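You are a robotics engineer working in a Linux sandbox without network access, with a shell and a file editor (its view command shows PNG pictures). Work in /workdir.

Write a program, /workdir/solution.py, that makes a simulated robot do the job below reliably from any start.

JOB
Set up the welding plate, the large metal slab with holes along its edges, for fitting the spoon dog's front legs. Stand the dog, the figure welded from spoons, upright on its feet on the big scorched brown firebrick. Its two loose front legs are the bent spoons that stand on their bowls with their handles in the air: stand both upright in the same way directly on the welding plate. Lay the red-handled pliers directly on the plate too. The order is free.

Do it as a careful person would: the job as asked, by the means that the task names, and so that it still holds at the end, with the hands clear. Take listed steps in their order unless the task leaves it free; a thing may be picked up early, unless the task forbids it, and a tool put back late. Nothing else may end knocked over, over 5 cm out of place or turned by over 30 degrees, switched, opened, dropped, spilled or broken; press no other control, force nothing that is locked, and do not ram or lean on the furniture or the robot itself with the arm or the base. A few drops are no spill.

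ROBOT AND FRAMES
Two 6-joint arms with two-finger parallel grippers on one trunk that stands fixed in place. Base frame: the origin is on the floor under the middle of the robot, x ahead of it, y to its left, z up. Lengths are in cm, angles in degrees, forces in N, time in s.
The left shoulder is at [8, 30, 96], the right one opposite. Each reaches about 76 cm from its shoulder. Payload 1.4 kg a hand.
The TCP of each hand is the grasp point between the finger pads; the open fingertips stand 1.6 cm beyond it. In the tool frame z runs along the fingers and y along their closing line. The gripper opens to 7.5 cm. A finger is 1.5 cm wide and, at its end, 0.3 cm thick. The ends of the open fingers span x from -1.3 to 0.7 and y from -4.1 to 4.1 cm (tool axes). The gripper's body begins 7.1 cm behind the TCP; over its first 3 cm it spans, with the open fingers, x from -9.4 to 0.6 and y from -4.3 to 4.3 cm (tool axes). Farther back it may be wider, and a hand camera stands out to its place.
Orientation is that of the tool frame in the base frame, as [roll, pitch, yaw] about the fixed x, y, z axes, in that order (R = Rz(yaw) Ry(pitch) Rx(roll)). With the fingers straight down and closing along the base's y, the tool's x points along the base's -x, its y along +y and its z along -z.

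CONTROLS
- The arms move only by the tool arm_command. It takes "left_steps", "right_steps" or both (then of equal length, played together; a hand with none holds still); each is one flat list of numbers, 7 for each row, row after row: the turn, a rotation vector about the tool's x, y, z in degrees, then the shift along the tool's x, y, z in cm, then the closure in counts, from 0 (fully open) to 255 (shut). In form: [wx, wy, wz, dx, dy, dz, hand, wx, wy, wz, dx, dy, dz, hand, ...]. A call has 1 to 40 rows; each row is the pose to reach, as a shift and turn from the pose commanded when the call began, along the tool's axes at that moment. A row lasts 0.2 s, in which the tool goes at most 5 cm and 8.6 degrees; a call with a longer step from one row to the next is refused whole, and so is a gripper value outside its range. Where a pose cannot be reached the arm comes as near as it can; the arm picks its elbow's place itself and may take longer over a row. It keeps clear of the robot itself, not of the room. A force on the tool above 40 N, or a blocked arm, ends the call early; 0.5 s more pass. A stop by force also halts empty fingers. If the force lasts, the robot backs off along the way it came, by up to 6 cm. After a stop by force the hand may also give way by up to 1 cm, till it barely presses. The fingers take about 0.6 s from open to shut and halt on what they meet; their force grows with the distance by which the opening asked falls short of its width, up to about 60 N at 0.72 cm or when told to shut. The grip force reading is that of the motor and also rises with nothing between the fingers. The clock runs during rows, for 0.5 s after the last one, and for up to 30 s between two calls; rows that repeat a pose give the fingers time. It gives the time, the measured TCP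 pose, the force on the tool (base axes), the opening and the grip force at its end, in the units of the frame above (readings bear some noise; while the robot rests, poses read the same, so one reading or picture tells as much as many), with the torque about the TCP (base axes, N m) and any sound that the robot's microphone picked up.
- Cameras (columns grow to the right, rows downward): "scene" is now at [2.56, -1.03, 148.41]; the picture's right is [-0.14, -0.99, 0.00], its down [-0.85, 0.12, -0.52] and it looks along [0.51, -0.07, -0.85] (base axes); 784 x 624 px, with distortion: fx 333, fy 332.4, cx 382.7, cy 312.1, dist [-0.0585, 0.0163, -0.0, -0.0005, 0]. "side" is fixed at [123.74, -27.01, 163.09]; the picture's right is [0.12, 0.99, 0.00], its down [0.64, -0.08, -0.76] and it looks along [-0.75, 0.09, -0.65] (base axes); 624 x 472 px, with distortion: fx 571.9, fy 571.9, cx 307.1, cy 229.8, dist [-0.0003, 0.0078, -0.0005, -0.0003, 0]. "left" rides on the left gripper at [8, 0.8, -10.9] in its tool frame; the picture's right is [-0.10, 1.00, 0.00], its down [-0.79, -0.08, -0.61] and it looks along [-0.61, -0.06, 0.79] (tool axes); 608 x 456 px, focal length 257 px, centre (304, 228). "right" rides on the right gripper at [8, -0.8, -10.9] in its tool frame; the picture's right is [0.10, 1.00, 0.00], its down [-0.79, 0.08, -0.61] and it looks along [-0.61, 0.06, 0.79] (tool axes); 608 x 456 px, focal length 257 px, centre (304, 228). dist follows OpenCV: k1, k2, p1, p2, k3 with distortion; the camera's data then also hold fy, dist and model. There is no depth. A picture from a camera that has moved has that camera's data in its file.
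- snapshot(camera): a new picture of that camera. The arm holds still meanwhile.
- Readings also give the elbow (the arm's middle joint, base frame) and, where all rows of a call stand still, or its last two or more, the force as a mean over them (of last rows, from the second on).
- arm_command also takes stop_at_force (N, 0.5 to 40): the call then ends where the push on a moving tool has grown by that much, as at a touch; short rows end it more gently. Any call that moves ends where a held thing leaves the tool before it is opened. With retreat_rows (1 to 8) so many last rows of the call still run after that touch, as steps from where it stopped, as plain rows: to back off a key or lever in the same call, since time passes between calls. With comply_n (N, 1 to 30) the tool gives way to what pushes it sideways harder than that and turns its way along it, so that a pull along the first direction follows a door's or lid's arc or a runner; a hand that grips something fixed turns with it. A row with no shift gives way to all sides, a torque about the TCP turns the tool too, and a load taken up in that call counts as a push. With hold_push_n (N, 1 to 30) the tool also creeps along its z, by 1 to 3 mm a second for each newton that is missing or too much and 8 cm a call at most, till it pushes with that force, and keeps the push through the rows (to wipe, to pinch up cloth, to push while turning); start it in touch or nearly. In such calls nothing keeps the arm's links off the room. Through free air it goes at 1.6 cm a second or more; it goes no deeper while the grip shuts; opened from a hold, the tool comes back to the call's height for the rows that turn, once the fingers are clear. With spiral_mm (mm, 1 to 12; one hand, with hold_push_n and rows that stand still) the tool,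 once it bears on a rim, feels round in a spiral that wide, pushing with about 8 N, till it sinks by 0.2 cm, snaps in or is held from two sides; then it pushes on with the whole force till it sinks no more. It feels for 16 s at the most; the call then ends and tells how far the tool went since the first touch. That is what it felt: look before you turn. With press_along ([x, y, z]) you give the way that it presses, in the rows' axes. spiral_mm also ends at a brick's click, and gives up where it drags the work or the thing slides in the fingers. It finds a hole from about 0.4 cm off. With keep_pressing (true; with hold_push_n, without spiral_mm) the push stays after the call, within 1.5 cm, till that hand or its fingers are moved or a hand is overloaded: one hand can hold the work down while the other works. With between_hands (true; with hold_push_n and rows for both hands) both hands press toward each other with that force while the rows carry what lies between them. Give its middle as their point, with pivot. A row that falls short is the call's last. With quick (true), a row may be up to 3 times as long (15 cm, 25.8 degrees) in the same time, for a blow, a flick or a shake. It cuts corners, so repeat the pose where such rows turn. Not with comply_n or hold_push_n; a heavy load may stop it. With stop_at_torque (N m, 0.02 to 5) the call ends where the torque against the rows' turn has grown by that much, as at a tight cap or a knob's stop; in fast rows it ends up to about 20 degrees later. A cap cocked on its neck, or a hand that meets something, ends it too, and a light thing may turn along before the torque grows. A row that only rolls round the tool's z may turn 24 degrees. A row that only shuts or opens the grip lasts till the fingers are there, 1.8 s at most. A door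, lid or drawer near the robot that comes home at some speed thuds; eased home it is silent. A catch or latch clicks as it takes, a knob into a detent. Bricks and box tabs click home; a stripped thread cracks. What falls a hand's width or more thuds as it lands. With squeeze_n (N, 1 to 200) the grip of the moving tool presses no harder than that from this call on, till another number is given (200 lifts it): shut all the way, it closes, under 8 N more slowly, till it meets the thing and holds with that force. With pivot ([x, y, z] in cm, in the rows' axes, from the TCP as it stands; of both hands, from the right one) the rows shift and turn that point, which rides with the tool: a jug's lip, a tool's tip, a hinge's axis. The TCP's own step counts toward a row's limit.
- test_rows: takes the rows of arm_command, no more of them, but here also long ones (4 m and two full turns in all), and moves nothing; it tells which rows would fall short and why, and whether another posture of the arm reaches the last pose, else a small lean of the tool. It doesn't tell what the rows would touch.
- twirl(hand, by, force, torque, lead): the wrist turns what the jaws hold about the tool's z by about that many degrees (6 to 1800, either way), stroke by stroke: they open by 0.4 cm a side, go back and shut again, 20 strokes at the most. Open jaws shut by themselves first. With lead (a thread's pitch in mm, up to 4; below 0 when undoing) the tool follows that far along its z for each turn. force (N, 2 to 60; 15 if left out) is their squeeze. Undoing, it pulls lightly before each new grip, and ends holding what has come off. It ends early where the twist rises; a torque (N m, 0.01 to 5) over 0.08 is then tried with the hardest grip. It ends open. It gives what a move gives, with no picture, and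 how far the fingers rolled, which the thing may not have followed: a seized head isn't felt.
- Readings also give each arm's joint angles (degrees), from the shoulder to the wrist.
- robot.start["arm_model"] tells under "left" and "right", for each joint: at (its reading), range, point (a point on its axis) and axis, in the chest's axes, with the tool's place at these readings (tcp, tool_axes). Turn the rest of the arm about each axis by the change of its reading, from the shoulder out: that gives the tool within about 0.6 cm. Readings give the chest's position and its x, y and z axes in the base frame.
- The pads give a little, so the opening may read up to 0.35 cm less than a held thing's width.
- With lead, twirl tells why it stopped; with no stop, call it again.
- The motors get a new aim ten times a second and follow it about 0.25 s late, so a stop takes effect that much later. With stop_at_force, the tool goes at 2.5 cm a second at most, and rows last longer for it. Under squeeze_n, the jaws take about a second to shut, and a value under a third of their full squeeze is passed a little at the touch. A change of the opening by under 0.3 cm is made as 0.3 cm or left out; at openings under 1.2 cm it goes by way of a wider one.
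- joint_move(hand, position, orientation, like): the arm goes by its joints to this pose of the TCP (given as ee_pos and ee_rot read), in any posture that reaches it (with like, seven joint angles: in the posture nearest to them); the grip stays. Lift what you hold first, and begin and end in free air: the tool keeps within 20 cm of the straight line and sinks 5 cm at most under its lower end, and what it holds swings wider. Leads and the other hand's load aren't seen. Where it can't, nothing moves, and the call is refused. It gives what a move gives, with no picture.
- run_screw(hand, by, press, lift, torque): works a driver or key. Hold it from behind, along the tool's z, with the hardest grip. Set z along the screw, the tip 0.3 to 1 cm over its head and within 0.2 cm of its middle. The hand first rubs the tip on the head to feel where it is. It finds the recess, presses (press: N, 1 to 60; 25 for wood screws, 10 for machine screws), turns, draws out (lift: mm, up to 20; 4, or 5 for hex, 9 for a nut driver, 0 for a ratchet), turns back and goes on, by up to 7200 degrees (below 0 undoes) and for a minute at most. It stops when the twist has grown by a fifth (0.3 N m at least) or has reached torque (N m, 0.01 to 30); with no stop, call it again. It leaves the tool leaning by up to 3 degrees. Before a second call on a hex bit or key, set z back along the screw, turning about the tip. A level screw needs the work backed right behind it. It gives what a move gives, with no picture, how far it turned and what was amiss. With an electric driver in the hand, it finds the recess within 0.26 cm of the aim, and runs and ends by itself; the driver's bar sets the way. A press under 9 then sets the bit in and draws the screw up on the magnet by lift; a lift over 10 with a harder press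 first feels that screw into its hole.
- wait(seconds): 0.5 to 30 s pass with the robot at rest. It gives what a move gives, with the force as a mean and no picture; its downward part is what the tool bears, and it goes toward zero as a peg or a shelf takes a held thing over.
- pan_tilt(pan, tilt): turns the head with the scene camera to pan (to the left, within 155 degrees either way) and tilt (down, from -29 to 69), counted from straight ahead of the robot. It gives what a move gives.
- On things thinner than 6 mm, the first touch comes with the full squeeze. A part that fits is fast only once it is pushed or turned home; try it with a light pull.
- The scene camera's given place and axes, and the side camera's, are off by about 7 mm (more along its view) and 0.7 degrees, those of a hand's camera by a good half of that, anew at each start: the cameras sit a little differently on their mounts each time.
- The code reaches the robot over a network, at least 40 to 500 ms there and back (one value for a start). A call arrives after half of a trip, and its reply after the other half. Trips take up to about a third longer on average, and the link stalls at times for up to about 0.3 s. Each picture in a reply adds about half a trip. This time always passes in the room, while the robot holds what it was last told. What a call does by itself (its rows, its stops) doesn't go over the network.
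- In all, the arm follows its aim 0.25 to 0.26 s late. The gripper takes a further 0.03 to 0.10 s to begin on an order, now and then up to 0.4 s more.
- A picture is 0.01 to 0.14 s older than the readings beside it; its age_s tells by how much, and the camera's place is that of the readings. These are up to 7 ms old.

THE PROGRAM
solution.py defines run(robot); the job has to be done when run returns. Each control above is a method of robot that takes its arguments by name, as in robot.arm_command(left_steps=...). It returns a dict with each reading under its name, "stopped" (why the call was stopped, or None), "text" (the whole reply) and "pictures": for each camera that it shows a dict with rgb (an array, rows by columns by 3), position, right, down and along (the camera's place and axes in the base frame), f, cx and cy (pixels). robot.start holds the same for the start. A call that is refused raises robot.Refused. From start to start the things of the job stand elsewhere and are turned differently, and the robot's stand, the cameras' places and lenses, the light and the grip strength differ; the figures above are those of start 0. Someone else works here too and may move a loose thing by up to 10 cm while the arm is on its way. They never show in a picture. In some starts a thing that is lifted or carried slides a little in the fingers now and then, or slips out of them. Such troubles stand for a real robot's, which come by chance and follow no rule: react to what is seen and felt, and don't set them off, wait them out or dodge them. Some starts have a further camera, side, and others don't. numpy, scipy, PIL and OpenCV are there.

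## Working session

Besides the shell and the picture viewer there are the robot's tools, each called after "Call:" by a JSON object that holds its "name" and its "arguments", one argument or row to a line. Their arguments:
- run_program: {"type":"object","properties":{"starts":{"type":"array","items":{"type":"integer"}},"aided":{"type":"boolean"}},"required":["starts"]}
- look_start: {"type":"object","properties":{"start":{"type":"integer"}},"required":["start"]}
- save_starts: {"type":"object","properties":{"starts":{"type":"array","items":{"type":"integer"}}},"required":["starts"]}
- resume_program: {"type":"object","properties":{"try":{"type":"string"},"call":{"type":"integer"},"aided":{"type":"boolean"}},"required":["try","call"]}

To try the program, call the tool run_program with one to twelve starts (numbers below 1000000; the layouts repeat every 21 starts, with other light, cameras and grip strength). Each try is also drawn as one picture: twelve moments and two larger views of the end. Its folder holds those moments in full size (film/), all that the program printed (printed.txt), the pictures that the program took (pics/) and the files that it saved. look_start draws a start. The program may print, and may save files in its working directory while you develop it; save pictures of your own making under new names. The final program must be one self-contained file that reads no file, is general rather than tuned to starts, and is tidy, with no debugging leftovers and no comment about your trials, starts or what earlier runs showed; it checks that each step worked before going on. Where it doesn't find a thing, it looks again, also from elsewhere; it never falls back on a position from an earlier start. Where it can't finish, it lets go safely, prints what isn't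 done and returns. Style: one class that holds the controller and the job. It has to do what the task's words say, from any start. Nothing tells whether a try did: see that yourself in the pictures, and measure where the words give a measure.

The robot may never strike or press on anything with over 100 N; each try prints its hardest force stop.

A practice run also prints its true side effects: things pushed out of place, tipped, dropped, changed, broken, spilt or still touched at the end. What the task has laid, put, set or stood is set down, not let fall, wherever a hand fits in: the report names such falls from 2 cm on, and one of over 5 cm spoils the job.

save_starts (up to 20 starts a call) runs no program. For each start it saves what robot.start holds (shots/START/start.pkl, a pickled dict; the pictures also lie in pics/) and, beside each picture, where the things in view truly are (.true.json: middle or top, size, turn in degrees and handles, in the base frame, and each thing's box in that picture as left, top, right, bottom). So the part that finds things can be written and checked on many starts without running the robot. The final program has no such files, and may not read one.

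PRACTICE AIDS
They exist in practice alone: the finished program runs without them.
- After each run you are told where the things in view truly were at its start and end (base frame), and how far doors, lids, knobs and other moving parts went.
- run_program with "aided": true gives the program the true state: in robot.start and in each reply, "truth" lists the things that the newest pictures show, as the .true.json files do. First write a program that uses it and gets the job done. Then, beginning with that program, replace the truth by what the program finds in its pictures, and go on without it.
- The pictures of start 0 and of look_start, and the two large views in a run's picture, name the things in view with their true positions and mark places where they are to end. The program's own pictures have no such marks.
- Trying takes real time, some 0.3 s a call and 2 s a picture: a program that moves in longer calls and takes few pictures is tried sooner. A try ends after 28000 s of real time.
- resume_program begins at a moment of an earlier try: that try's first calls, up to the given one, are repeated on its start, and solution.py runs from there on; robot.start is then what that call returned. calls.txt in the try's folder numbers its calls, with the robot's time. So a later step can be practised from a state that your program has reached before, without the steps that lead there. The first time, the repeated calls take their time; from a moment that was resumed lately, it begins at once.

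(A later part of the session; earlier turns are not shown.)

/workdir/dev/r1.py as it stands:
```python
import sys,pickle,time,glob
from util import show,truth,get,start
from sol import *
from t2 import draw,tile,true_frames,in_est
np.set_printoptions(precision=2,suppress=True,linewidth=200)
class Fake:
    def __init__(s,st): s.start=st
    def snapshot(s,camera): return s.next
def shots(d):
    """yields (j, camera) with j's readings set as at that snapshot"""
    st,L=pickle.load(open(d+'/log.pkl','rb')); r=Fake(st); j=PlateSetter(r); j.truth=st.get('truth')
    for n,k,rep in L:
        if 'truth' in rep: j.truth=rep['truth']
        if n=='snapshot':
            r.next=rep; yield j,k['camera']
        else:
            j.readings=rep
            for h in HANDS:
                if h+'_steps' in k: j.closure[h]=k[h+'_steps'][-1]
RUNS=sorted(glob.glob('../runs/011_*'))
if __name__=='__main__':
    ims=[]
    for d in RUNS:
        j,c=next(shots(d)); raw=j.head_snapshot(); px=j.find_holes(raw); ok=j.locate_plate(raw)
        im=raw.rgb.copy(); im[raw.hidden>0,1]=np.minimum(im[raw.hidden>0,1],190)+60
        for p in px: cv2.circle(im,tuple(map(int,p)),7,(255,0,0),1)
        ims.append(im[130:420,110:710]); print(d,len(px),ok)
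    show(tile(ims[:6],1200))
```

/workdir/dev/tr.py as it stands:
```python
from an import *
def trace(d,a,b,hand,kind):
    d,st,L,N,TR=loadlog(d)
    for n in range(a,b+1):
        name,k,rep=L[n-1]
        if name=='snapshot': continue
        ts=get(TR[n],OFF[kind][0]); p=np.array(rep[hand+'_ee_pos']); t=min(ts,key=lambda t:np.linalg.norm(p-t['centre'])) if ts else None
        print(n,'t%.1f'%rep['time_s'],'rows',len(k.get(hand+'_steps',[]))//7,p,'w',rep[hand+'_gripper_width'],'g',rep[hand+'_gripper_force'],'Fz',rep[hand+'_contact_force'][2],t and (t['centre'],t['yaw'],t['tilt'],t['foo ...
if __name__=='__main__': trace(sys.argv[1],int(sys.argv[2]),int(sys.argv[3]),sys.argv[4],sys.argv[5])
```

Call:
{"name": "run_program", "arguments": {
  "starts": [201,202,203,204,205,206],
  "aided": true
}}

```text
start 201: the program ran to its end; ended at 488 s after 234 calls; force stops 0; side effects: none; picture: runs/021_start201/film.png
truly, at the start (base frame, cm): spoon dog middle [58.6, -27.2, 96.2], turned -152.0 degrees; scorched firebrick middle [56.9, -8.2, 88.5], turned -90.0 degrees; bent spoon leg middle [52.6, 14.5, 91.1], turned -110.0 degrees; welding plate middle [53.8, -30.3, 86.0], turned -90.0 degrees; bent spoon leg middle [46.5, 24.2, 91.1], turned -2.0 degrees; pliers middle [58.2, 18.9, 85.8], turned -90.0 degrees; teaspoon middle [46.5, 36.0, 85.4], turned -90.0 degrees; teaspoon middle [54.9, 33.5, 85.4], turned -93.0 degrees; spoon handle middle [49.1, 47.5, 85.4], turned to 0.0 degrees (shut 0.0, open 90.0); earth clamp middle [41.3, 4.6, 86.2], turned -90.0 degrees; earth clamp lever middle [41.3, 5.0, 89.8], turned to -1.0 degrees (shut 0.0, open 22.0); steel shim middle [43.6, -6.0, 87.3], turned -98.0 degrees; spoon handle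 offcut middle [45.4, -5.5, 87.5], turned -112.0 degrees; spoon handle middle [54.2, 46.5, 85.4], turned to 0.0 degrees (shut 0.0, open 90.0); teaspoon middle [59.7, 33.0, 85.4], turned -86.0 degrees; top bench drawer middle [58.0, 25.2, 71.5], slid to 0.0 (shut 0.0, open 38.0)
truly, at the end (base frame, cm): spoon dog middle [59.8, -3.6, 99.1], turned -109.0 degrees; scorched firebrick middle [56.9, -8.2, 88.5], turned -90.0 degrees; bent spoon leg middle [62.5, -28.0, 93.1], turned -108.0 degrees; welding plate middle [53.8, -30.3, 86.0], turned -90.0 degrees; bent spoon leg middle [52.6, -39.0, 93.1], turned 58.0 degrees; pliers middle [42.6, -24.8, 87.8], turned -86.0 degrees; teaspoon middle [46.5, 36.0, 85.4], turned -90.0 degrees; spoon handle middle [49.1, 47.5, 85.4], turned to 0.0 degrees (shut 0.0, open 90.0); teaspoon middle [54.9, 33.5, 85.4], turned -93.0 degrees; spoon handle middle [54.2, 46.5, 85.4], turned to 0.0 degrees (shut 0.0, open 90.0); teaspoon middle [59.7, 33.0, 85.4], turned -86.0 degrees; white firebrick middle [58.9, -56.1, 88.4], turned -90.0 degrees; spoon handle middle [59.8, 46.5, 85.4], turned to 0.0 degrees (shut 0.0, open 90.0); tablespoon middle [49.0, 58.4, 85.5], turned -89.0 degrees; tablespoon middle [54.6, 57.4, 85.5], turned -92.0 degrees; earth clamp lever middle [41.3, 5.0, 89.8], turned to -1.0 degrees (shut 0.0, open 22.0)
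truly, parts that move: spoon handle turns from 0 (shut) to 90 (open) degrees: 0 at the start, 0 to 0 on the way, 0 at the end; earth clamp lever turns from 0 (shut) to 22 (open) degrees: -1 at the start, -1.1 to -1 on the way, -1 at the end; spoon handle turns from 0 (shut) to 90 (open) degrees: 0 at the start, 0 to 0 on the way, 0 at the end; top bench drawer slides from 0 (shut) to 380 (open) mm: 0 at the start, 0 to 0 on the way, 0 at the end; spoon handle turns from 0 (shut) to 90 (open) degrees: 0 at the start, 0 to 0 on the way, 0 at the end; torch trigger slides from 0 (shut) to 5 (open) mm: -0 at the start, -0 to -0 on the way, -0 at the end

start 202: the program ran to its end; ended at 497 s after 229 calls; force stops 0; side effects: none; picture: runs/021_start202/film.png
truly, at the start (base frame, cm): spoon dog middle [63.6, -27.2, 96.2], turned -152.0 degrees; scorched firebrick middle [61.9, -8.2, 88.5], turned -90.0 degrees; bent spoon leg middle [55.3, 11.9, 91.1], turned 55.0 degrees; welding plate middle [58.8, -30.3, 86.0], turned -90.0 degrees; bent spoon leg middle [52.9, 21.7, 91.1], turned -80.0 degrees; pliers middle [63.2, 18.9, 85.8], turned -90.0 degrees; teaspoon middle [51.5, 36.0, 85.4], turned -90.0 degrees; teaspoon middle [59.9, 33.5, 85.4], turned -93.0 degrees; spoon handle middle [54.1, 47.5, 85.4], turned to 0.0 degrees (shut 0.0, open 90.0); teaspoon middle [64.7, 33.0, 85.4], turned -86.0 degrees; spoon handle middle [59.2, 46.5, 85.4], turned to 0.0 degrees (shut 0.0, open 90.0); earth clamp middle [46.3, 4.6, 86.2], turned -90.0 degrees; earth clamp lever middle [46.3, 5.0, 89.8], turned to -1.0 degrees (shut 0.0, open 22.0); top bench drawer middle [63.0, 25.2, 71.5], slid to 0.0 (shut 0.0, open 38.0); spoon handle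 middle [64.8, 46.5, 85.4], turned to 0.0 degrees (shut 0.0, open 90.0); steel shim middle [48.6, -6.0, 87.3], turned -98.0 degrees
truly, at the end (base frame, cm): spoon dog middle [65.7, -3.4, 99.1], turned -118.0 degrees; scorched firebrick middle [61.9, -8.2, 88.5], turned -90.0 degrees; bent spoon leg middle [49.2, -49.9, 93.1], turned 97.0 degrees; welding plate middle [58.8, -30.3, 86.0], turned -90.0 degrees; bent spoon leg middle [57.8, -38.6, 93.1], turned -117.0 degrees; pliers middle [47.3, -23.5, 87.8], turned -102.0 degrees; teaspoon middle [51.5, 36.0, 85.4], turned -90.0 degrees; spoon handle middle [54.1, 47.5, 85.4], turned to 0.0 degrees (shut 0.0, open 90.0); teaspoon middle [59.9, 33.5, 85.4], turned -93.0 degrees; spoon handle middle [59.2, 46.5, 85.4], turned to 0.0 degrees (shut 0.0, open 90.0); white firebrick middle [63.9, -56.1, 88.4], turned -90.0 degrees; tablespoon middle [54.0, 58.4, 85.5], turned -89.0 degrees; teaspoon middle [64.7, 33.0, 85.4], turned -86.0 degrees; earth clamp lever middle [46.3, 5.0, 89.8], turned to -1.0 degrees (shut 0.0, open 22.0); spoon handle middle [64.8, 46.5, 85.4], turned to 0.0 degrees (shut 0.0, open 90.0); tablespoon middle [59.6, 57.4, 85.5], turned -92.0 degrees
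truly, parts that move: spoon handle turns from 0 (shut) to 90 (open) degrees: 0 at the start, 0 to 0 on the way, 0 at the end; spoon handle turns from 0 (shut) to 90 (open) degrees: 0 at the start, 0 to 0 on the way, 0 at the end; earth clamp lever turns from 0 (shut) to 22 (open) degrees: -1 at the start, -1.1 to -1 on the way, -1 at the end; top bench drawer slides from 0 (shut) to 380 (open) mm: 0 at the start, 0 to 0 on the way, 0 at the end; spoon handle turns from 0 (shut) to 90 (open) degrees: 0 at the start, 0 to 0 on the way, 0 at the end; torch trigger slides from 0 (shut) to 5 (open) mm: -0 at the start, -0 to -0 on the way, -0 at the end; spoon handle turns from 0 (shut) to 90 (open) degrees: 0 at the start, 0 to 0 on the way, 0 at the end

start 203: the program ran to its end; ended at 490 s after 196 calls; force stops 0; side effects: none; picture: runs/021_start203/film.png
truly, at the start (base frame, cm): spoon dog middle [58.6, -27.2, 96.2], turned -152.0 degrees; scorched firebrick middle [56.9, -8.2, 88.5], turned -90.0 degrees; bent spoon leg middle [50.3, 11.5, 91.1], turned -11.0 degrees; welding plate middle [53.8, -30.3, 86.0], turned -90.0 degrees; bent spoon leg middle [47.9, 21.7, 91.1], turned -80.0 degrees; pliers middle [58.2, 18.9, 85.8], turned -90.0 degrees; teaspoon middle [46.5, 36.0, 85.4], turned -90.0 degrees; teaspoon middle [54.9, 33.5, 85.4], turned -93.0 degrees; spoon handle middle [49.1, 47.5, 85.4], turned to 0.0 degrees (shut 0.0, open 90.0); teaspoon middle [59.7, 33.0, 85.4], turned -86.0 degrees; spoon handle middle [54.2, 46.5, 85.4], turned to 0.0 degrees (shut 0.0, open 90.0); earth clamp middle [41.3, 4.6, 86.2], turned -90.0 degrees; earth clamp lever middle [41.3, 5.0, 89.8], turned to -1.0 degrees (shut 0.0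, open 22.0); top bench drawer middle [58.0, 25.2, 71.5], slid to 0.0 (shut 0.0, open 38.0); spoon handle middle [59.8, 46.5, 85.4], turned to 0.0 degrees (shut 0.0, open 90.0); steel shim middle [43.6, -6.0, 87.3], turned -98.0 degrees
truly, at the end (base frame, cm): spoon dog middle [60.1, -3.9, 99.1], turned -108.0 degrees; scorched firebrick middle [56.9, -8.2, 88.5], turned -90.0 degrees; bent spoon leg middle [45.0, -45.1, 93.1], turned -48.0 degrees; welding plate middle [53.8, -30.3, 86.0], turned -90.0 degrees; bent spoon leg middle [53.6, -36.3, 93.1], turned -117.0 degrees; pliers middle [42.5, -24.5, 87.8], turned -97.0 degrees; teaspoon middle [46.5, 36.0, 85.4], turned -90.0 degrees; spoon handle middle [49.1, 47.5, 85.4], turned to 0.0 degrees (shut 0.0, open 90.0); teaspoon middle [54.9, 33.5, 85.4], turned -93.0 degrees; spoon handle middle [54.2, 46.5, 85.4], turned to 0.0 degrees (shut 0.0, open 90.0); white firebrick middle [58.9, -56.1, 88.4], turned -90.0 degrees; teaspoon middle [59.7, 33.0, 85.4], turned -86.0 degrees; tablespoon middle [49.0, 58.4, 85.5], turned -89.0 degrees; spoon handle middle [59.8, 46.5, 85.4], turned to 0.0 degrees (shut 0.0, open 90.0); tablespoon middle [54.6, 57.4, 85.5], turned -92.0 degrees; earth clamp lever middle [41.3, 5.0, 89.8], turned to -1.0 degrees (shut 0.0, open 22.0)
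truly, parts that move: spoon handle turns from 0 (shut) to 90 (open) degrees: 0 at the start, 0 to 0 on the way, 0 at the end; spoon handle turns from 0 (shut) to 90 (open) degrees: 0 at the start, 0 to 0 on the way, 0 at the end; earth clamp lever turns from 0 (shut) to 22 (open) degrees: -1 at the start, -1 to -1 on the way, -1 at the end; top bench drawer slides from 0 (shut) to 380 (open) mm: 0 at the start, 0 to 0 on the way, 0 at the end; spoon handle turns from 0 (shut) to 90 (open) degrees: 0 at the start, 0 to 0 on the way, 0 at the end; torch trigger slides from 0 (shut) to 5 (open) mm: -0 at the start, -0 to -0 on the way, -0 at the end; spoon handle turns from 0 (shut) to 90 (open) degrees: 0 at the start, 0 to 0 on the way, 0 at the end

start 204: the program ran to its end; ended at 481 s after 228 calls; force stops 0; side effects: none; picture: runs/021_start204/film.png
truly, at the start (base frame, cm): spoon dog middle [58.6, -22.2, 96.2], turned -152.0 degrees; scorched firebrick middle [56.9, -3.2, 88.5], turned -90.0 degrees; bent spoon leg middle [50.7, 16.9, 91.1], turned 12.0 degrees; welding plate middle [53.8, -25.3, 86.0], turned -90.0 degrees; bent spoon leg middle [47.9, 26.7, 91.1], turned -80.0 degrees; pliers middle [58.2, 23.9, 85.8], turned -90.0 degrees; teaspoon middle [46.5, 41.0, 85.4], turned -90.0 degrees; earth clamp middle [41.3, 9.6, 86.2], turned -90.0 degrees; earth clamp lever middle [41.3, 10.0, 89.8], turned to -1.0 degrees (shut 0.0, open 22.0); teaspoon middle [54.9, 38.5, 85.4], turned -93.0 degrees; spoon handle middle [49.1, 52.5, 85.4], turned to 0.0 degrees (shut 0.0, open 90.0); teaspoon middle [59.7, 38.0, 85.4], turned -86.0 degrees; steel shim middle [43.6, -1.0, 87.3], turned -98.0 degrees; spoon handle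 middle [54.2, 51.5, 85.4], turned to 0.0 degrees (shut 0.0, open 90.0); top bench drawer middle [58.0, 30.2, 71.5], slid to 0.0 (shut 0.0, open 38.0); spoon handle offcut middle [45.4, -0.5, 87.5], turned -112.0 degrees
truly, at the end (base frame, cm): spoon dog middle [60.0, 1.9, 99.1], turned -108.0 degrees; scorched firebrick middle [56.9, -3.2, 88.5], turned -90.0 degrees; bent spoon leg middle [44.2, -41.0, 93.1], turned 71.0 degrees; welding plate middle [53.8, -25.3, 86.0], turned -90.0 degrees; bent spoon leg middle [57.0, -34.0, 93.1], turned -117.0 degrees; pliers middle [43.5, -19.3, 87.8], turned -88.0 degrees; teaspoon middle [46.5, 41.0, 85.4], turned -90.0 degrees; teaspoon middle [54.9, 38.5, 85.4], turned -93.0 degrees; spoon handle middle [49.1, 52.5, 85.4], turned to 0.0 degrees (shut 0.0, open 90.0); white firebrick middle [58.9, -51.1, 88.4], turned -90.0 degrees; earth clamp lever middle [41.3, 10.0, 89.8], turned to -1.0 degrees (shut 0.0, open 22.0); spoon handle middle [54.2, 51.5, 85.4], turned to 0.0 degrees (shut 0.0, open 90.0); teaspoon middle [59.7, 38.0, 85.4], turned -86.0 degrees; earth clamp middle [41.3, 9.6, 86.2], turned -90.0 degrees; spoon handle middle [59.8, 51.5, 85.4], turned to 0.0 degrees (shut 0.0, open 90.0); tablespoon middle [49.0, 63.4, 85.5], turned -89.0 degrees
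truly, parts that move: earth clamp lever turns from 0 (shut) to 22 (open) degrees: -1 at the start, -1 to -1 on the way, -1 at the end; spoon handle turns from 0 (shut) to 90 (open) degrees: 0 at the start, 0 to 0 on the way, 0 at the end; spoon handle turns from 0 (shut) to 90 (open) degrees: 0 at the start, 0 to 0 on the way, 0 at the end; top bench drawer slides from 0 (shut) to 380 (open) mm: 0 at the start, 0 to 0 on the way, 0 at the end; spoon handle turns from 0 (shut) to 90 (open) degrees: 0 at the start, 0 to 0 on the way, 0 at the end; spoon handle turns from 0 (shut) to 90 (open) degrees: 0 at the start, 0 to 0 on the way, 0 at the end; torch trigger slides from 0 (shut) to 5 (open) mm: -0 at the start, -0 to -0 on the way, -0 at the end

start 205: the program ran to its end; ended at 456 s after 224 calls; force stops 0; side effects: none; picture: runs/021_start205/film.png
truly, at the start (base frame, cm): spoon dog middle [58.6, -27.2, 96.2], turned -152.0 degrees; scorched firebrick middle [56.9, -8.2, 88.5], turned -90.0 degrees; bent spoon leg middle [50.0, 11.1, 91.1], turned 35.0 degrees; welding plate middle [53.8, -30.3, 86.0], turned -90.0 degrees; bent spoon leg middle [47.9, 21.7, 91.1], turned -80.0 degrees; pliers middle [58.2, 18.9, 85.8], turned -90.0 degrees; teaspoon middle [46.5, 36.0, 85.4], turned -90.0 degrees; teaspoon middle [54.9, 33.5, 85.4], turned -93.0 degrees; spoon handle middle [49.1, 47.5, 85.4], turned to 0.0 degrees (shut 0.0, open 90.0); teaspoon middle [59.7, 33.0, 85.4], turned -86.0 degrees; spoon handle middle [54.2, 46.5, 85.4], turned to 0.0 degrees (shut 0.0, open 90.0); earth clamp middle [41.3, 4.6, 86.2], turned -90.0 degrees; earth clamp lever middle [41.3, 5.0, 89.8], turned to -1.0 degrees (shut 0.0, open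 22.0); top bench drawer middle [58.0, 25.2, 71.5], slid to 0.0 (shut 0.0, open 38.0); spoon handle middle [59.8, 46.5, 85.4], turned to 0.0 degrees (shut 0.0, open 90.0); steel shim middle [43.6, -6.0, 87.3], turned -98.0 degrees
truly, at the end (base frame, cm): spoon dog middle [60.0, -3.9, 99.1], turned -106.0 degrees; scorched firebrick middle [56.9, -8.2, 88.5], turned -90.0 degrees; bent spoon leg middle [60.0, -29.6, 93.1], turned 59.0 degrees; welding plate middle [53.8, -30.3, 86.0], turned -90.0 degrees; bent spoon leg middle [49.8, -39.4, 93.1], turned -117.0 degrees; pliers middle [44.4, -23.9, 87.8], turned -91.0 degrees; teaspoon middle [46.5, 36.0, 85.4], turned -90.0 degrees; spoon handle middle [49.1, 47.5, 85.4], turned to 0.0 degrees (shut 0.0, open 90.0); teaspoon middle [54.9, 33.5, 85.4], turned -93.0 degrees; spoon handle middle [54.2, 46.5, 85.4], turned to 0.0 degrees (shut 0.0, open 90.0); white firebrick middle [58.9, -56.1, 88.4], turned -90.0 degrees; teaspoon middle [59.7, 33.0, 85.4], turned -86.0 degrees; tablespoon middle [49.0, 58.4, 85.5], turned -89.0 degrees; spoon handle middle [59.8, 46.5, 85.4], turned to 0.0 degrees (shut 0.0, open 90.0); tablespoon middle [54.6, 57.4, 85.5], turned -92.0 degrees; earth clamp lever middle [41.3, 5.0, 89.8], turned to -1.0 degrees (shut 0.0, open 22.0)
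truly, parts that move: spoon handle turns from 0 (shut) to 90 (open) degrees: 0 at the start, 0 to 0 on the way, 0 at the end; spoon handle turns from 0 (shut) to 90 (open) degrees: 0 at the start, 0 to 0 on the way, 0 at the end; earth clamp lever turns from 0 (shut) to 22 (open) degrees: -1 at the start, -1 to -1 on the way, -1 at the end; top bench drawer slides from 0 (shut) to 380 (open) mm: 0 at the start, 0 to 0 on the way, 0 at the end; spoon handle turns from 0 (shut) to 90 (open) degrees: 0 at the start, 0 to 0 on the way, 0 at the end; torch trigger slides from 0 (shut) to 5 (open) mm: -0 at the start, -0 to -0 on the way, -0 at the end; spoon handle turns from 0 (shut) to 90 (open) degrees: 0 at the start, 0 to 0 on the way, 0 at the end

start 206: the program ran to its end; ended at 410 s after 194 calls; force stops 0; side effects: none; picture: runs/021_start206/film.png
truly, at the start (base frame, cm): spoon dog middle [58.6, -32.2, 96.2], turned -152.0 degrees; scorched firebrick middle [56.9, -13.2, 88.5], turned -90.0 degrees; bent spoon leg middle [50.9, 5.8, 91.1], turned 74.0 degrees; welding plate middle [53.8, -35.3, 86.0], turned -90.0 degrees; bent spoon leg middle [49.5, 15.4, 91.1], turned -177.0 degrees; pliers middle [58.2, 13.9, 85.8], turned -90.0 degrees; teaspoon middle [46.5, 31.0, 85.4], turned -90.0 degrees; teaspoon middle [54.9, 28.5, 85.4], turned -93.0 degrees; spoon handle middle [49.1, 42.5, 85.4], turned to 0.0 degrees (shut 0.0, open 90.0); spoon handle middle [54.2, 41.5, 85.4], turned to 0.0 degrees (shut 0.0, open 90.0); teaspoon middle [59.7, 28.0, 85.4], turned -86.0 degrees; steel shim middle [43.6, -11.0, 87.3], turned -98.0 degrees; spoon handle middle [59.8, 41.5, 85.4], turned to 0.0 degrees (shut 0.0, open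 90.0); spoon handle offcut middle [45.4, -10.5, 87.5], turned -112.0 degrees; tablespoon middle [49.0, 53.4, 85.5], turned -89.0 degrees; top bench drawer middle [58.0, 20.2, 71.5], slid to 0.0 (shut 0.0, open 38.0)
truly, at the end (base frame, cm): spoon dog middle [59.6, -8.8, 99.1], turned -105.0 degrees; scorched firebrick middle [56.9, -13.2, 88.5], turned -90.0 degrees; bent spoon leg middle [61.2, -34.8, 93.1], turned 78.0 degrees; welding plate middle [53.8, -35.3, 86.0], turned -90.0 degrees; bent spoon leg middle [47.4, -41.2, 93.1], turned -58.0 degrees; pliers middle [42.0, -27.0, 87.8], turned -99.0 degrees; teaspoon middle [46.5, 31.0, 85.4], turned -90.0 degrees; spoon handle middle [49.1, 42.5, 85.4], turned to 0.0 degrees (shut 0.0, open 90.0); spoon handle middle [54.2, 41.5, 85.4], turned to 0.0 degrees (shut 0.0, open 90.0); teaspoon middle [54.9, 28.5, 85.4], turned -93.0 degrees; tablespoon middle [49.0, 53.4, 85.5], turned -89.0 degrees; spoon handle middle [59.8, 41.5, 85.4], turned to 0.0 degrees (shut 0.0, open 90.0); tablespoon middle [54.6, 52.4, 85.5], turned -92.0 degrees; white firebrick middle [58.9, -61.1, 88.4], turned -90.0 degrees; teaspoon middle [59.7, 28.0, 85.4], turned -86.0 degrees; tablespoon middle [59.4, 52.4, 85.5], turned -88.0 degrees
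truly, parts that move: spoon handle turns from 0 (shut) to 90 (open) degrees: 0 at the start, 0 to 0 on the way, 0 at the end; spoon handle turns from 0 (shut) to 90 (open) degrees: 0 at the start, 0 to 0 on the way, 0 at the end; spoon handle turns from 0 (shut) to 90 (open) degrees: 0 at the start, 0 to 0 on the way, 0 at the end; top bench drawer slides from 0 (shut) to 380 (open) mm: 0 at the start, 0 to 0 on the way, 0 at the end; earth clamp lever turns from 0 (shut) to 22 (open) degrees: -1 at the start, -1.1 to -1 on the way, -1 at the end; torch trigger slides from 0 (shut) to 5 (open) mm: -0 at the start, -0 to -0 on the way, -0 at the end; spoon handle turns from 0 (shut) to 90 (open) degrees: 0 at the start, 0 to 0 on the way, 0 at the end
```

```bash
cd /workdir/dev; export OMP_NUM_THREADS=1 OPENBLAS_NUM_THREADS=1
python an2.py 201 202 203 204 205 206 2>&1 | cut -c1-500; cat ../runs/021*/printed.txt
```

```text
021_start201 dogR firL firR secL secR pliL | {'found:bri': np.float64(0.21), 'found:dog': np.float64(0.17)} slide61 fir 2.8 t2; slide132 sec 1.5 t1; slide206 pli 2.7 t3
021_start202 dogR firL firR secL secR pliL | {'load:pli': np.float64(0.15)} slide203 pli 1.6 t4
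021_start203 dogR firL firR secR pliL | {'load:pli': np.float64(0.2)} slide167 pli 1.5 t5
021_start204 dogR firL firR secL secR pliL | {'found:dog': np.float64(0.14), 'load:pli': np.float64(0.16), 'found:bri': np.float64(0.2)} 
021_start205 dogR firL firR secL secR pliL | {'load:pli': np.float64(0.16)} 
021_start206 dogR firL firR secR pliL | {'load:pli': np.float64(0.19)} 
```

```bash
cd /workdir/dev; export OMP_NUM_THREADS=1 OPENBLAS_NUM_THREADS=1; for d in $(ls -d ../runs/01[2-8]_*); do [ -f $d/log2.pkl ] && python an2.py $d 2>&1 | tail -1 | sed 's/np.float64//g' | cut -c1-420; done
```

```text
s/012_start0 dogR firL firR secR secR secR secR secR secR | {'near:sec': (0.16)} err105 near sec 0.17 1.6,0.6,-0.1 y-2 t0/0; !!105 the second leg is no longer where it was; !!113 the second leg is no longer where it was; err121 near sec 0.18 1.3,0.5,0.0 y3 t0/0; !!121 the second leg is no longer where it was; !!129 the second leg is no longer where it was; !!137 the second leg is no longer where it was; err145 near s
s/012_start4 dogR firL firR secR pliL | {'load:pli': (0.2)} !!146 the pliers is not in the hand; mv143 teaspoon 0.6 y-12 t0
s/013_start0 dogR firL firR |  
s/013_start1 dogR firR secR pliL pliL pliL pliL pliL pliL pliL |  mv137 teaspoon 0.5 y-9 t0
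s/013_start3 dogR firR secL secR pliL |  !!37 the dog has slipped out of the fingers; mv158 teaspoon 0.4 y-7 t0; slide51 fir 1.8 t3; slide156 pli 1.8 t5
s/013_start4 dogR firL firR secR pliL pliL |  !!173 the left arm stopped: stopped in row 6 (left hand): the held thing left the tool; the commanded pose is now the measured one; mv172 teaspoon 0.5 y-10 t0; mv194 teaspoon 0.4 y-7 t0; mv195 teaspoon 0.3 y-9 t0
s/013_start5 dogR firL firR |  
s/013_start6 dogR firL firR secR pliL | {'found:pli': (0.27)} err103 load fir 0.17 -0.1,-0.2,2.0 y-3 t4/13; err109 load fir 0.17 0.1,0.1,2.0 y-2 t1/9; !!178 the left arm stopped: stopped in row 9 (left hand): the held thing left the tool; the commanded pose is now the measured one; mv171 teaspoon 0.3 y-5 t0; slide96 fir 1.5 t13; slide132 sec 1.4 t3
s/014_start4  |  mv15 pliers 0.6 y-3 t1; mv16 pliers 1.9 y0 t3; mv17 pliers 1.2 y0 t1; mv22 pliers 10.1 y0 t3; mv23 pliers 10.0 y0 t3; mv24 pliers 1.8 y0 t2; mv25 pliers 0.5 y0 t1; mv26 pliers 0.4 y0 t1; mv28 pliers 0.5 y0 t1; mv30 teaspoon 0.4 y0 t0; mv33 pliers 0.5 y-1 t1; mv50 pliers 1.8 y-2 t3; mv51 pliers 1.0 y1 t1; mv52 pliers 0.8 y-1 t0; mv56 pliers 10.4 y1 t3; mv57 pliers 9.9 y0 t2; mv58 pliers 2.2 y-1 t1; mv
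s/015_start1 dogR |  
s/015_start4 dogR |  
s/015_start6 dogR |  
s/016_start1 dogR firR secR secR pliL | {'found:dog': (0.18), 'found:fir': (0.14), 'load:pli': (0.11), 'found:pli': (0.28)} err93 found fir 0.20 -3.2,-18.8,0.0 y-24 t0/0; !!93 the first leg has been moved; err98 found fir 0.14 -3.6,-18.5,0.0 y-25 t0/0; err133 found fir 0.14 7.2,-16.2,0.0 y88 t0/0; err173 found fir 0.16 7.4,-16.2,0.0 y90 t0/0; slide147 pli 1.4 t5
s/016_start4 dogR firL firR secL secR pliL | {'load:pli': (0.16)} 
s/016_start6 dogR firL firR secR pliL | {'found:sec': (0.15), 'load:pli': (0.13)} !!139 the right arm stopped: stopped in row 4 (right hand): the held thing left the tool; the commanded pose is now the measured one; err145 found sec 0.16 -0.6,-21.4,0.0 y138 t0/0; err151 found sec 0.17 -2.7,26.8,4.3 y147 t0/94; err157 found sec 0.15 -0.7,-21.1,0.0 y143 t0/0; err195 found sec 0.15 -0.8,-21.3,0.0 y141 t0/0; err201 found
s/017_start6  |  mv1 bent spoon leg 12.3 y-85 t89
s/018_start6 secL |  
```

Call:
{"name": "run_program", "arguments": {
  "starts": [6,4,207,208,209],
  "aided": true
}}

```text
start 6: the program ran to its end; ended at 521 s after 249 calls; force stops 0; side effects: none; picture: runs/022_start6/film.png
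truly, at the start (base frame, cm): spoon dog middle [58.6, -22.2, 96.2], turned -152.0 degrees; scorched firebrick middle [56.9, -3.2, 88.5], turned -90.0 degrees; bent spoon leg middle [48.9, 16.6, 91.1], turned 25.0 degrees; welding plate middle [53.8, -25.3, 86.0], turned -90.0 degrees; bent spoon leg middle [46.0, 28.1, 91.1], turned 62.0 degrees; pliers middle [58.2, 23.9, 85.8], turned -90.0 degrees; teaspoon middle [46.5, 41.0, 85.4], turned -90.0 degrees; earth clamp middle [41.3, 9.6, 86.2], turned -90.0 degrees; earth clamp lever middle [41.3, 10.0, 89.8], turned to -1.0 degrees (shut 0.0, open 22.0); teaspoon middle [54.9, 38.5, 85.4], turned -93.0 degrees; spoon handle middle [49.1, 52.5, 85.4], turned to 0.0 degrees (shut 0.0, open 90.0); teaspoon middle [59.7, 38.0, 85.4], turned -86.0 degrees; steel shim middle [43.6, -1.0, 87.3], turned -98.0 degrees; spoon handle middle [54.2, 51.5, 85.4], turned to 0.0 degrees (shut 0.0, open 90.0); top bench drawer middle [58.0, 30.2, 71.5], slid to 0.0 (shut 0.0, open 38.0); spoon handle offcut middle [45.4, -0.5, 87.5], turned -112.0 degrees
truly, at the end (base frame, cm): spoon dog middle [58.8, 2.8, 99.1], turned -87.0 degrees; scorched firebrick middle [56.9, -3.2, 88.5], turned -90.0 degrees; bent spoon leg middle [63.3, -23.5, 93.1], turned 68.0 degrees; welding plate middle [53.8, -25.3, 86.0], turned -90.0 degrees; bent spoon leg middle [56.1, -35.7, 93.1], turned 58.0 degrees; pliers middle [44.0, -20.0, 87.8], turned -83.0 degrees; teaspoon middle [46.5, 41.0, 85.4], turned -90.0 degrees; white firebrick middle [58.9, -51.1, 88.4], turned -90.0 degrees; teaspoon middle [54.9, 38.5, 85.4], turned -93.0 degrees; spoon handle middle [49.1, 52.5, 85.4], turned to 0.0 degrees (shut 0.0, open 90.0); spoon handle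 middle [54.2, 51.5, 85.4], turned to 0.0 degrees (shut 0.0, open 90.0); teaspoon middle [59.7, 38.0, 85.4], turned -87.0 degrees; earth clamp lever middle [41.3, 10.0, 89.8], turned to -1.0 degrees (shut 0.0, open 22.0); earth clamp middle [41.3, 9.6, 86.2], turned -90.0 degrees; spoon handle middle [59.8, 51.5, 85.4], turned to 0.0 degrees (shut 0.0, open 90.0); tablespoon middle [49.0, 63.4, 85.5], turned -89.0 degrees
truly, parts that move: earth clamp lever turns from 0 (shut) to 22 (open) degrees: -1 at the start, -1 to -1 on the way, -1 at the end; spoon handle turns from 0 (shut) to 90 (open) degrees: 0 at the start, 0 to 0 on the way, 0 at the end; spoon handle turns from 0 (shut) to 90 (open) degrees: 0 at the start, 0 to 0 on the way, 0 at the end; top bench drawer slides from 0 (shut) to 380 (open) mm: 0 at the start, 0 to 0 on the way, 0 at the end; spoon handle turns from 0 (shut) to 90 (open) degrees: 0 at the start, 0 to 0 on the way, 0 at the end; torch trigger slides from 0 (shut) to 5 (open) mm: -0 at the start, -0 to -0 on the way, -0 at the end; spoon handle turns from 0 (shut) to 90 (open) degrees: 0 at the start, 0 to 0 on the way, 0 at the end
205 the left arm stopped: stopped in row 8 (left hand): the held thing left the tool; the commanded pose is now the measured one

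start 4: the program ran to its end; ended at 468 s after 231 calls; force stops 0; side effects: none; picture: runs/022_start4/film.png
truly, at the start (base frame, cm): spoon dog middle [63.6, -27.2, 96.2], turned -152.0 degrees; scorched firebrick middle [61.9, -8.2, 88.5], turned -90.0 degrees; bent spoon leg middle [55.2, 12.0, 91.1], turned 48.0 degrees; welding plate middle [58.8, -30.3, 86.0], turned -90.0 degrees; bent spoon leg middle [52.7, 23.1, 91.1], turned -101.0 degrees; pliers middle [63.2, 18.9, 85.8], turned -90.0 degrees; teaspoon middle [51.5, 36.0, 85.4], turned -90.0 degrees; teaspoon middle [59.9, 33.5, 85.4], turned -93.0 degrees; spoon handle middle [54.1, 47.5, 85.4], turned to 0.0 degrees (shut 0.0, open 90.0); teaspoon middle [64.7, 33.0, 85.4], turned -86.0 degrees; spoon handle middle [59.2, 46.5, 85.4], turned to 0.0 degrees (shut 0.0, open 90.0); earth clamp middle [46.3, 4.6, 86.2], turned -90.0 degrees; earth clamp lever middle [46.3, 5.0, 89.8], turned to -1.0 degrees (shut 0.0, open 22.0); top bench drawer middle [63.0, 25.2, 71.5], slid to 0.0 (shut 0.0, open 38.0); spoon handle middle [64.8, 46.5, 85.4], turned to 0.0 degrees (shut 0.0, open 90.0); steel shim middle [48.6, -6.0, 87.3], turned -98.0 degrees
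truly, at the end (base frame, cm): spoon dog middle [65.8, -2.7, 99.1], turned -120.0 degrees; scorched firebrick middle [61.9, -8.2, 88.5], turned -90.0 degrees; bent spoon leg middle [50.5, -47.4, 93.1], turned 39.0 degrees; welding plate middle [58.8, -30.3, 86.0], turned -90.0 degrees; bent spoon leg middle [58.4, -34.2, 93.1], turned -119.0 degrees; pliers middle [47.5, -23.2, 87.8], turned -102.0 degrees; teaspoon middle [51.5, 36.0, 85.4], turned -90.0 degrees; spoon handle middle [54.1, 47.5, 85.4], turned to 0.0 degrees (shut 0.0, open 90.0); teaspoon middle [59.9, 33.5, 85.4], turned -93.0 degrees; spoon handle middle [59.2, 46.5, 85.4], turned to 0.0 degrees (shut 0.0, open 90.0); white firebrick middle [63.9, -56.1, 88.4], turned -90.0 degrees; teaspoon middle [64.7, 33.0, 85.4], turned -86.0 degrees; tablespoon middle [54.0, 58.4, 85.5], turned -89.0 degrees; spoon handle middle [64.8, 46.5, 85.4], turned to 0.0 degrees (shut 0.0, open 90.0); earth clamp lever middle [46.3, 5.0, 89.8], turned to -1.0 degrees (shut 0.0, open 22.0); tablespoon middle [59.6, 57.4, 85.5], turned -92.0 degrees
truly, parts that move: spoon handle turns from 0 (shut) to 90 (open) degrees: 0 at the start, 0 to 0 on the way, 0 at the end; spoon handle turns from 0 (shut) to 90 (open) degrees: 0 at the start, 0 to 0 on the way, 0 at the end; earth clamp lever turns from 0 (shut) to 22 (open) degrees: -1 at the start, -1 to -1 on the way, -1 at the end; top bench drawer slides from 0 (shut) to 380 (open) mm: 0 at the start, 0 to 0 on the way, 0 at the end; spoon handle turns from 0 (shut) to 90 (open) degrees: 0 at the start, 0 to 0 on the way, 0 at the end; torch trigger slides from 0 (shut) to 5 (open) mm: -0 at the start, -0 to -0 on the way, -0 at the end; spoon handle turns from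 0 (shut) to 90 (open) degrees: 0 at the start, 0 to 0 on the way, 0 at the end

start 207: the program ran to its end; ended at 439 s after 223 calls; force stops 0; side effects: none; picture: runs/022_start207/film.png
truly, at the start (base frame, cm): spoon dog middle [63.6, -22.2, 96.2], turned -152.0 degrees; scorched firebrick middle [61.9, -3.2, 88.5], turned -90.0 degrees; bent spoon leg middle [54.5, 17.4, 91.1], turned 21.0 degrees; welding plate middle [58.8, -25.3, 86.0], turned -90.0 degrees; bent spoon leg middle [50.7, 30.4, 91.1], turned -4.0 degrees; pliers middle [63.2, 23.9, 85.8], turned -90.0 degrees; teaspoon middle [51.5, 41.0, 85.4], turned -90.0 degrees; earth clamp middle [46.3, 9.6, 86.2], turned -90.0 degrees; earth clamp lever middle [46.3, 10.0, 89.8], turned to -1.0 degrees (shut 0.0, open 22.0); teaspoon middle [59.9, 38.5, 85.4], turned -93.0 degrees; teaspoon middle [64.7, 38.0, 85.4], turned -86.0 degrees; spoon handle middle [54.1, 52.5, 85.4], turned to 0.0 degrees (shut 0.0, open 90.0); top bench drawer middle [63.0, 30.2, 71.5], slid to 0.0 (shut 0.0, open 38.0); spoon handle middle [59.2, 51.5, 85.4], turned to 0.0 degrees (shut 0.0, open 90.0); steel shim middle [48.6, -1.0, 87.3], turned -98.0 degrees; spoon handle offcut middle [50.4, -0.5, 87.5], turned -112.0 degrees
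truly, at the end (base frame, cm): spoon dog middle [65.0, 2.5, 99.1], turned -109.0 degrees; scorched firebrick middle [61.9, -3.2, 88.5], turned -90.0 degrees; bent spoon leg middle [57.5, -33.8, 93.1], turned 60.0 degrees; welding plate middle [58.8, -25.3, 86.0], turned -90.0 degrees; bent spoon leg middle [49.7, -44.1, 93.1], turned 90.0 degrees; pliers middle [47.9, -19.2, 87.8], turned -94.0 degrees; teaspoon middle [51.5, 41.0, 85.4], turned -90.0 degrees; spoon handle middle [54.1, 52.5, 85.4], turned to 0.0 degrees (shut 0.0, open 90.0); teaspoon middle [59.9, 38.5, 85.4], turned -93.0 degrees; white firebrick middle [63.9, -51.1, 88.4], turned -90.0 degrees; earth clamp lever middle [46.3, 10.0, 89.8], turned to -1.0 degrees (shut 0.0, open 22.0); spoon handle middle [59.2, 51.5, 85.4], turned to 0.0 degrees (shut 0.0, open 90.0); earth clamp middle [46.3, 9.6, 86.2], turned -90.0 degrees; teaspoon middle [64.7, 38.0, 85.4], turned -86.0 degrees; tablespoon middle [54.0, 63.4, 85.5], turned -89.0 degrees; spoon handle middle [64.8, 51.5, 85.4], turned to 0.0 degrees (shut 0.0, open 90.0)
truly, parts that move: earth clamp lever turns from 0 (shut) to 22 (open) degrees: -1 at the start, -1 to -1 on the way, -1 at the end; spoon handle turns from 0 (shut) to 90 (open) degrees: 0 at the start, 0 to 0 on the way, 0 at the end; top bench drawer slides from 0 (shut) to 380 (open) mm: 0 at the start, 0 to 0 on the way, 0 at the end; spoon handle turns from 0 (shut) to 90 (open) degrees: 0 at the start, 0 to 0 on the way, 0 at the end; spoon handle turns from 0 (shut) to 90 (open) degrees: 0 at the start, 0 to 0 on the way, 0 at the end; torch trigger slides from 0 (shut) to 5 (open) mm: -0 at the start, -0 to -0 on the way, -0 at the end; spoon handle turns from 0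 (shut) to 90 (open) degrees: 0 at the start, 0 to 0 on the way, 0 at the end

start 208: the program ran to its end; ended at 449 s after 225 calls; force stops 0; side effects: none; picture: runs/022_start208/film.png
truly, at the start (base frame, cm): spoon dog middle [58.6, -27.2, 96.2], turned -152.0 degrees; scorched firebrick middle [56.9, -8.2, 88.5], turned -90.0 degrees; bent spoon leg middle [50.7, 11.9, 91.1], turned 46.0 degrees; welding plate middle [53.8, -30.3, 86.0], turned -90.0 degrees; bent spoon leg middle [50.8, 22.7, 91.1], turned -172.0 degrees; pliers middle [58.2, 18.9, 85.8], turned -90.0 degrees; teaspoon middle [46.5, 36.0, 85.4], turned -90.0 degrees; teaspoon middle [54.9, 33.5, 85.4], turned -93.0 degrees; spoon handle middle [49.1, 47.5, 85.4], turned to 0.0 degrees (shut 0.0, open 90.0); teaspoon middle [59.7, 33.0, 85.4], turned -86.0 degrees; spoon handle middle [54.2, 46.5, 85.4], turned to 0.0 degrees (shut 0.0, open 90.0); earth clamp middle [41.3, 4.6, 86.2], turned -90.0 degrees; earth clamp lever middle [41.3, 5.0, 89.8], turned to -1.0 degrees (shut 0.0, open 22.0); top bench drawer middle [58.0, 25.2, 71.5], slid to 0.0 (shut 0.0, open 38.0); spoon handle middle [59.8, 46.5, 85.4], turned to 0.0 degrees (shut 0.0, open 90.0); steel shim middle [43.6, -6.0, 87.3], turned -98.0 degrees
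truly, at the end (base frame, cm): spoon dog middle [60.4, -4.5, 99.1], turned -108.0 degrees; scorched firebrick middle [56.9, -8.2, 88.5], turned -90.0 degrees; bent spoon leg middle [62.2, -31.0, 93.1], turned 65.0 degrees; welding plate middle [53.8, -30.3, 86.0], turned -90.0 degrees; bent spoon leg middle [50.2, -39.9, 93.1], turned -131.0 degrees; pliers middle [43.5, -23.8, 87.8], turned -91.0 degrees; teaspoon middle [46.5, 36.0, 85.4], turned -90.0 degrees; spoon handle middle [49.1, 47.5, 85.4], turned to 0.0 degrees (shut 0.0, open 90.0); teaspoon middle [54.9, 33.5, 85.4], turned -93.0 degrees; spoon handle middle [54.2, 46.5, 85.4], turned to 0.0 degrees (shut 0.0, open 90.0); teaspoon middle [59.7, 33.0, 85.4], turned -86.0 degrees; white firebrick middle [58.9, -56.1, 88.4], turned -90.0 degrees; spoon handle middle [59.8, 46.5, 85.4], turned to 0.0 degrees (shut 0.0, open 90.0); tablespoon middle [49.0, 58.4, 85.5], turned -89.0 degrees; earth clamp lever middle [41.3, 5.0, 89.8], turned to -1.0 degrees (shut 0.0, open 22.0); tablespoon middle [54.6, 57.4, 85.5], turned -92.0 degrees
truly, parts that move: spoon handle turns from 0 (shut) to 90 (open) degrees: 0 at the start, 0 to 0 on the way, 0 at the end; spoon handle turns from 0 (shut) to 90 (open) degrees: 0 at the start, 0 to 0 on the way, 0 at the end; earth clamp lever turns from 0 (shut) to 22 (open) degrees: -1 at the start, -1 to -1 on the way, -1 at the end; top bench drawer slides from 0 (shut) to 380 (open) mm: 0 at the start, 0 to 0 on the way, 0 at the end; spoon handle turns from 0 (shut) to 90 (open) degrees: 0 at the start, 0 to 0 on the way, 0 at the end; torch trigger slides from 0 (shut) to 5 (open) mm: -0 at the start, -0 to -0 on the way, -0 at the end; spoon handle turns from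 0 (shut) to 90 (open) degrees: 0 at the start, 0 to 0 on the way, 0 at the end

start 209: the program ran to its end; ended at 338 s after 159 calls; force stops 0; side effects: none; picture: runs/022_start209/film.png
truly, at the start (base frame, cm): spoon dog middle [53.6, -32.2, 96.2], turned -152.0 degrees; scorched firebrick middle [51.9, -13.2, 88.5], turned -90.0 degrees; bent spoon leg middle [46.7, 6.8, 91.1], turned 79.0 degrees; welding plate middle [48.8, -35.3, 86.0], turned -90.0 degrees; bent spoon leg middle [42.9, 16.7, 91.1], turned -80.0 degrees; pliers middle [53.2, 13.9, 85.8], turned -90.0 degrees; teaspoon middle [41.5, 31.0, 85.4], turned -90.0 degrees; teaspoon middle [49.9, 28.5, 85.4], turned -93.0 degrees; spoon handle middle [44.1, 42.5, 85.4], turned to 0.0 degrees (shut 0.0, open 90.0); teaspoon middle [54.7, 28.0, 85.4], turned -86.0 degrees; spoon handle middle [49.2, 41.5, 85.4], turned to 0.0 degrees (shut 0.0, open 90.0); spoon handle middle [54.8, 41.5, 85.4], turned to 0.0 degrees (shut 0.0, open 90.0); steel shim middle [38.6, -11.0, 87.3], turned -98.0 degrees; spoon handle offcut middle [40.4, -10.5, 87.5], turned -112.0 degrees; top bench drawer middle [53.0, 20.2, 71.5], slid to 0.0 (shut 0.0, open 38.0); tablespoon middle [44.0, 53.4, 85.5], turned -89.0 degrees
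truly, at the end (base frame, cm): spoon dog middle [56.4, -8.7, 99.1], turned -106.0 degrees; scorched firebrick middle [51.9, -13.2, 88.5], turned -90.0 degrees; bent spoon leg middle [41.2, -45.4, 93.1], turned 80.0 degrees; welding plate middle [48.8, -35.3, 86.0], turned -90.0 degrees; bent spoon leg middle [55.9, -43.0, 93.1], turned -79.0 degrees; pliers middle [38.2, -29.8, 87.8], turned -85.0 degrees; teaspoon middle [41.5, 31.0, 85.4], turned -90.0 degrees; spoon handle middle [44.1, 42.5, 85.4], turned to 0.0 degrees (shut 0.0, open 90.0); spoon handle middle [49.2, 41.5, 85.4], turned to 0.0 degrees (shut 0.0, open 90.0); teaspoon middle [49.9, 28.5, 85.4], turned -93.0 degrees; tablespoon middle [44.0, 53.4, 85.5], turned -89.0 degrees; spoon handle middle [54.8, 41.5, 85.4], turned to 0.0 degrees (shut 0.0, open 90.0); teaspoon middle [54.7, 28.0, 85.4], turned -86.0 degrees; white firebrick middle [53.9, -61.1, 88.4], turned -90.0 degrees; tablespoon middle [49.6, 52.4, 85.5], turned -92.0 degrees; tablespoon middle [54.4, 52.4, 85.5], turned -88.0 degrees
truly, parts that move: spoon handle turns from 0 (shut) to 90 (open) degrees: 0 at the start, 0 to 0 on the way, 0 at the end; spoon handle turns from 0 (shut) to 90 (open) degrees: 0 at the start, 0 to 0 on the way, 0 at the end; spoon handle turns from 0 (shut) to 90 (open) degrees: 0 at the start, 0 to 0 on the way, 0 at the end; top bench drawer slides from 0 (shut) to 380 (open) mm: 0 at the start, 0 to 0 on the way, 0 at the end; earth clamp lever turns from 0 (shut) to 22 (open) degrees: -1 at the start, -1.1 to -1 on the way, -1 at the end; torch trigger slides from 0 (shut) to 5 (open) mm: -0 at the start, -0 to -0 on the way, -0 at the end; spoon handle turns from 0 (shut) to 90 (open) degrees: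 0 at the start, 0 to 0 on the way, 0 at the end
```

```bash
cd /workdir/dev; export OMP_NUM_THREADS=1 OPENBLAS_NUM_THREADS=1; python an2.py 6 4 207 208 209 2>&1 | sed 's/np.float64//g' | cut -c1-500; python an.py 6 | cut -c1-330; python tr.py 6 203 210 left pliers | cut -c1-200
```

```text
s/022_start6 dogR firL firR secL secR pliL pliL |  !!205 the left arm stopped: stopped in row 8 (left hand): the held thing left the tool; the commanded pose is now the measured one
s/022_start4 dogR firL firR secL secR pliL | {'load:pli': (0.13)} 
022_start207 dogR firL firR secL secR pliL | {'found:dog': (0.17)} 
022_start208 dogR firL firR secL secR pliL | {'found:dog': (0.18)} slide162 sec 1.0 t8
022_start209 dogR firR secR pliL |  slide61 fir 1.4 t3
../runs/022_start6 249 cpu 239
17 dogR 1.7 az-57 l55 w0.0 (53,-25)>(58,-3): near 0.29 -0.1,-0.2,0.1 y-2 t0/0; w0.17 -0.2,-0.2,0.1 y-2 t0/1; load 0.27 -0.1,-0.0,0.2 y-2 t1/1; g1.0(58,-3); load 0.26 0.3,-0.0,0.0 y-2 t2/3; dn6 -0.2; land 0.3,-0.2,-0.1 y-3 t2/1; rel -0.3,-0.6,0.2 y-3 t0/0; [dog 0.20 0.4,-0.2,0.2 y-1 t0/0]
54 firL 3.6 az-21 l55 w0.0 (45,27)>(45,-17): near 0.44 0.1,0.3,0.1 y-1 t0/0; w0.13 0.1,0.3,0.1 y0 t0/1; load 0.45 0.2,0.5,0.0 y1 t2/1; g3.1(45,-19); load 0.35 0.2,0.4,-0.0 y1 t1/2; dn6 -0.2; land 0.0,0.2,-0.0 y1 t1/1; rel -0.1,0.5,0.1 y2 t0/0; [dog 0.20 0.2,-0.0,0.3 y0 t0/0]
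88 firR 0.8 az-19 l36 w0.0 (45,-19)>(59,-32): near 0.45 0.3,0.2,0.1 y-0 t0/0; w0.13 0.2,0.1,0.1 y-0 t0/0; load 0.43 0.5,0.3,-0.0 y2 t2/1; g0.4(55,-36); load 0.42 0.3,0.2,0.1 y2 t1/1; dn6 0.2; land 0.2,0.4,0.1 y3 t0/1; rel 0.0,0.6,-0.1 y3 t0/0;
122 secL 3.8 az-56 l45 w0.0 (48,15)>(45,-15): near 0.36 0.2,0.3,0.0 y1 t0/0; w0.13 0.2,0.3,0.0 y1 t0/0; load 0.36 0.3,0.4,0.0 y-0 t2/0; g3.7(45,-15); load 0.40 0.2,0.3,-0.1 y1 t0/2; dn7 -0.2; land 0.4,0.3,-0.1 y1 t0/1; rel 0.3,0.4,0.0 y2 t0/0; [dog 0.20 0.3,-0.1,0.3 y0 t0/0]
157 secR 1.2 az-41 l45 w0.0 (44,-15)>(62,-24): near 0.47 0.3,0.3,0.0 y2 t0/0; w0.13 0.2,0.4,0.0 y-0 t0/0; load 0.36 0.2,0.3,0.2 y2 t2/1; g0.7(62,-24); load 0.45 0.2,0.2,0.1 y2 t1/1; dn5 0.1; land 0.2,0.2,0.1 y3 t0/1; rel 0.1,0.5,-0.0 y3 t0/0; [dog 0.22 0.4,-0.2,0.3 y-1 t0/0]
190 pliL 2.4 az-60 l46 w0.8 (59,23)>(44,-20): near 0.48 0.0,0.3,0.0 y1 t0/1; dn6 0.4; w1.35 -0.3,0.3,0.0 y2 t0/1; !!205 the left arm stopped: stopped in row 8 (left hand): the held thing left the tool; the commanded pose is now the measured one [dog 0.22 0.2,-0.0,0.3 y0 t0/0]
211 pliL 2.3 az-72 l43 w0.8 (58,23)>(44,-20): near 0.42 0.2,0.4,-0.0 y-1 t0/1; dn5 0.3; w1.29 0.1,0.4,-0.0 y-0 t0/1; load 0.37 0.2,0.3,0.1 y-2 t1/1; g1.6(44,-20); load 0.30 0.3,0.4,0.3 y-6 t3/3; dn4 0.2; land 0.3,0.5,0.1 y-6 t1/4; rel 0.1,0.8,0.0 y-6 t0/1; [dog 0.21 0.3,-0.2,0.3 y-0 t0/0]
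203 t426.6 rows 1 [57.1  26.24 87.07] w 2.93 g 0.2 Fz 6.9 ([58.2, 23.9, 85.8], -90.0, 1, 84.8)  []
204 t429.3 rows 6 [57.   26.22 86.79] w 1.35 g 57.6 Fz 4.9 ([58.5, 23.9, 85.8], -91.0, 1, 84.8)  []
205 t432.1 rows 8 [55.76 26.27 89.42] w 0.0 g 44.6 Fz 0.0 ([57.5, 23.9, 85.8], -92.0, 1, 84.8) stopped in row 8 (left hand): the held t []
206 t434.5 rows 8 [55.76 26.31 89.42] w 2.91 g 0.2 Fz 0.3 ([57.5, 23.9, 85.8], -92.0, 1, 84.8)  []
207 t436.2 rows 5 [54.18 28.76 91.21] w 2.91 g 0.1 Fz -3.3 ([57.5, 23.9, 85.8], -92.0, 1, 84.8)  []
208 t439.6 rows 12 [ 35.85  37.34 108.6 ] w 2.91 g 0.1 Fz -1.6 ([57.5, 23.9, 85.8], -92.0, 1, 84.8)  []
```

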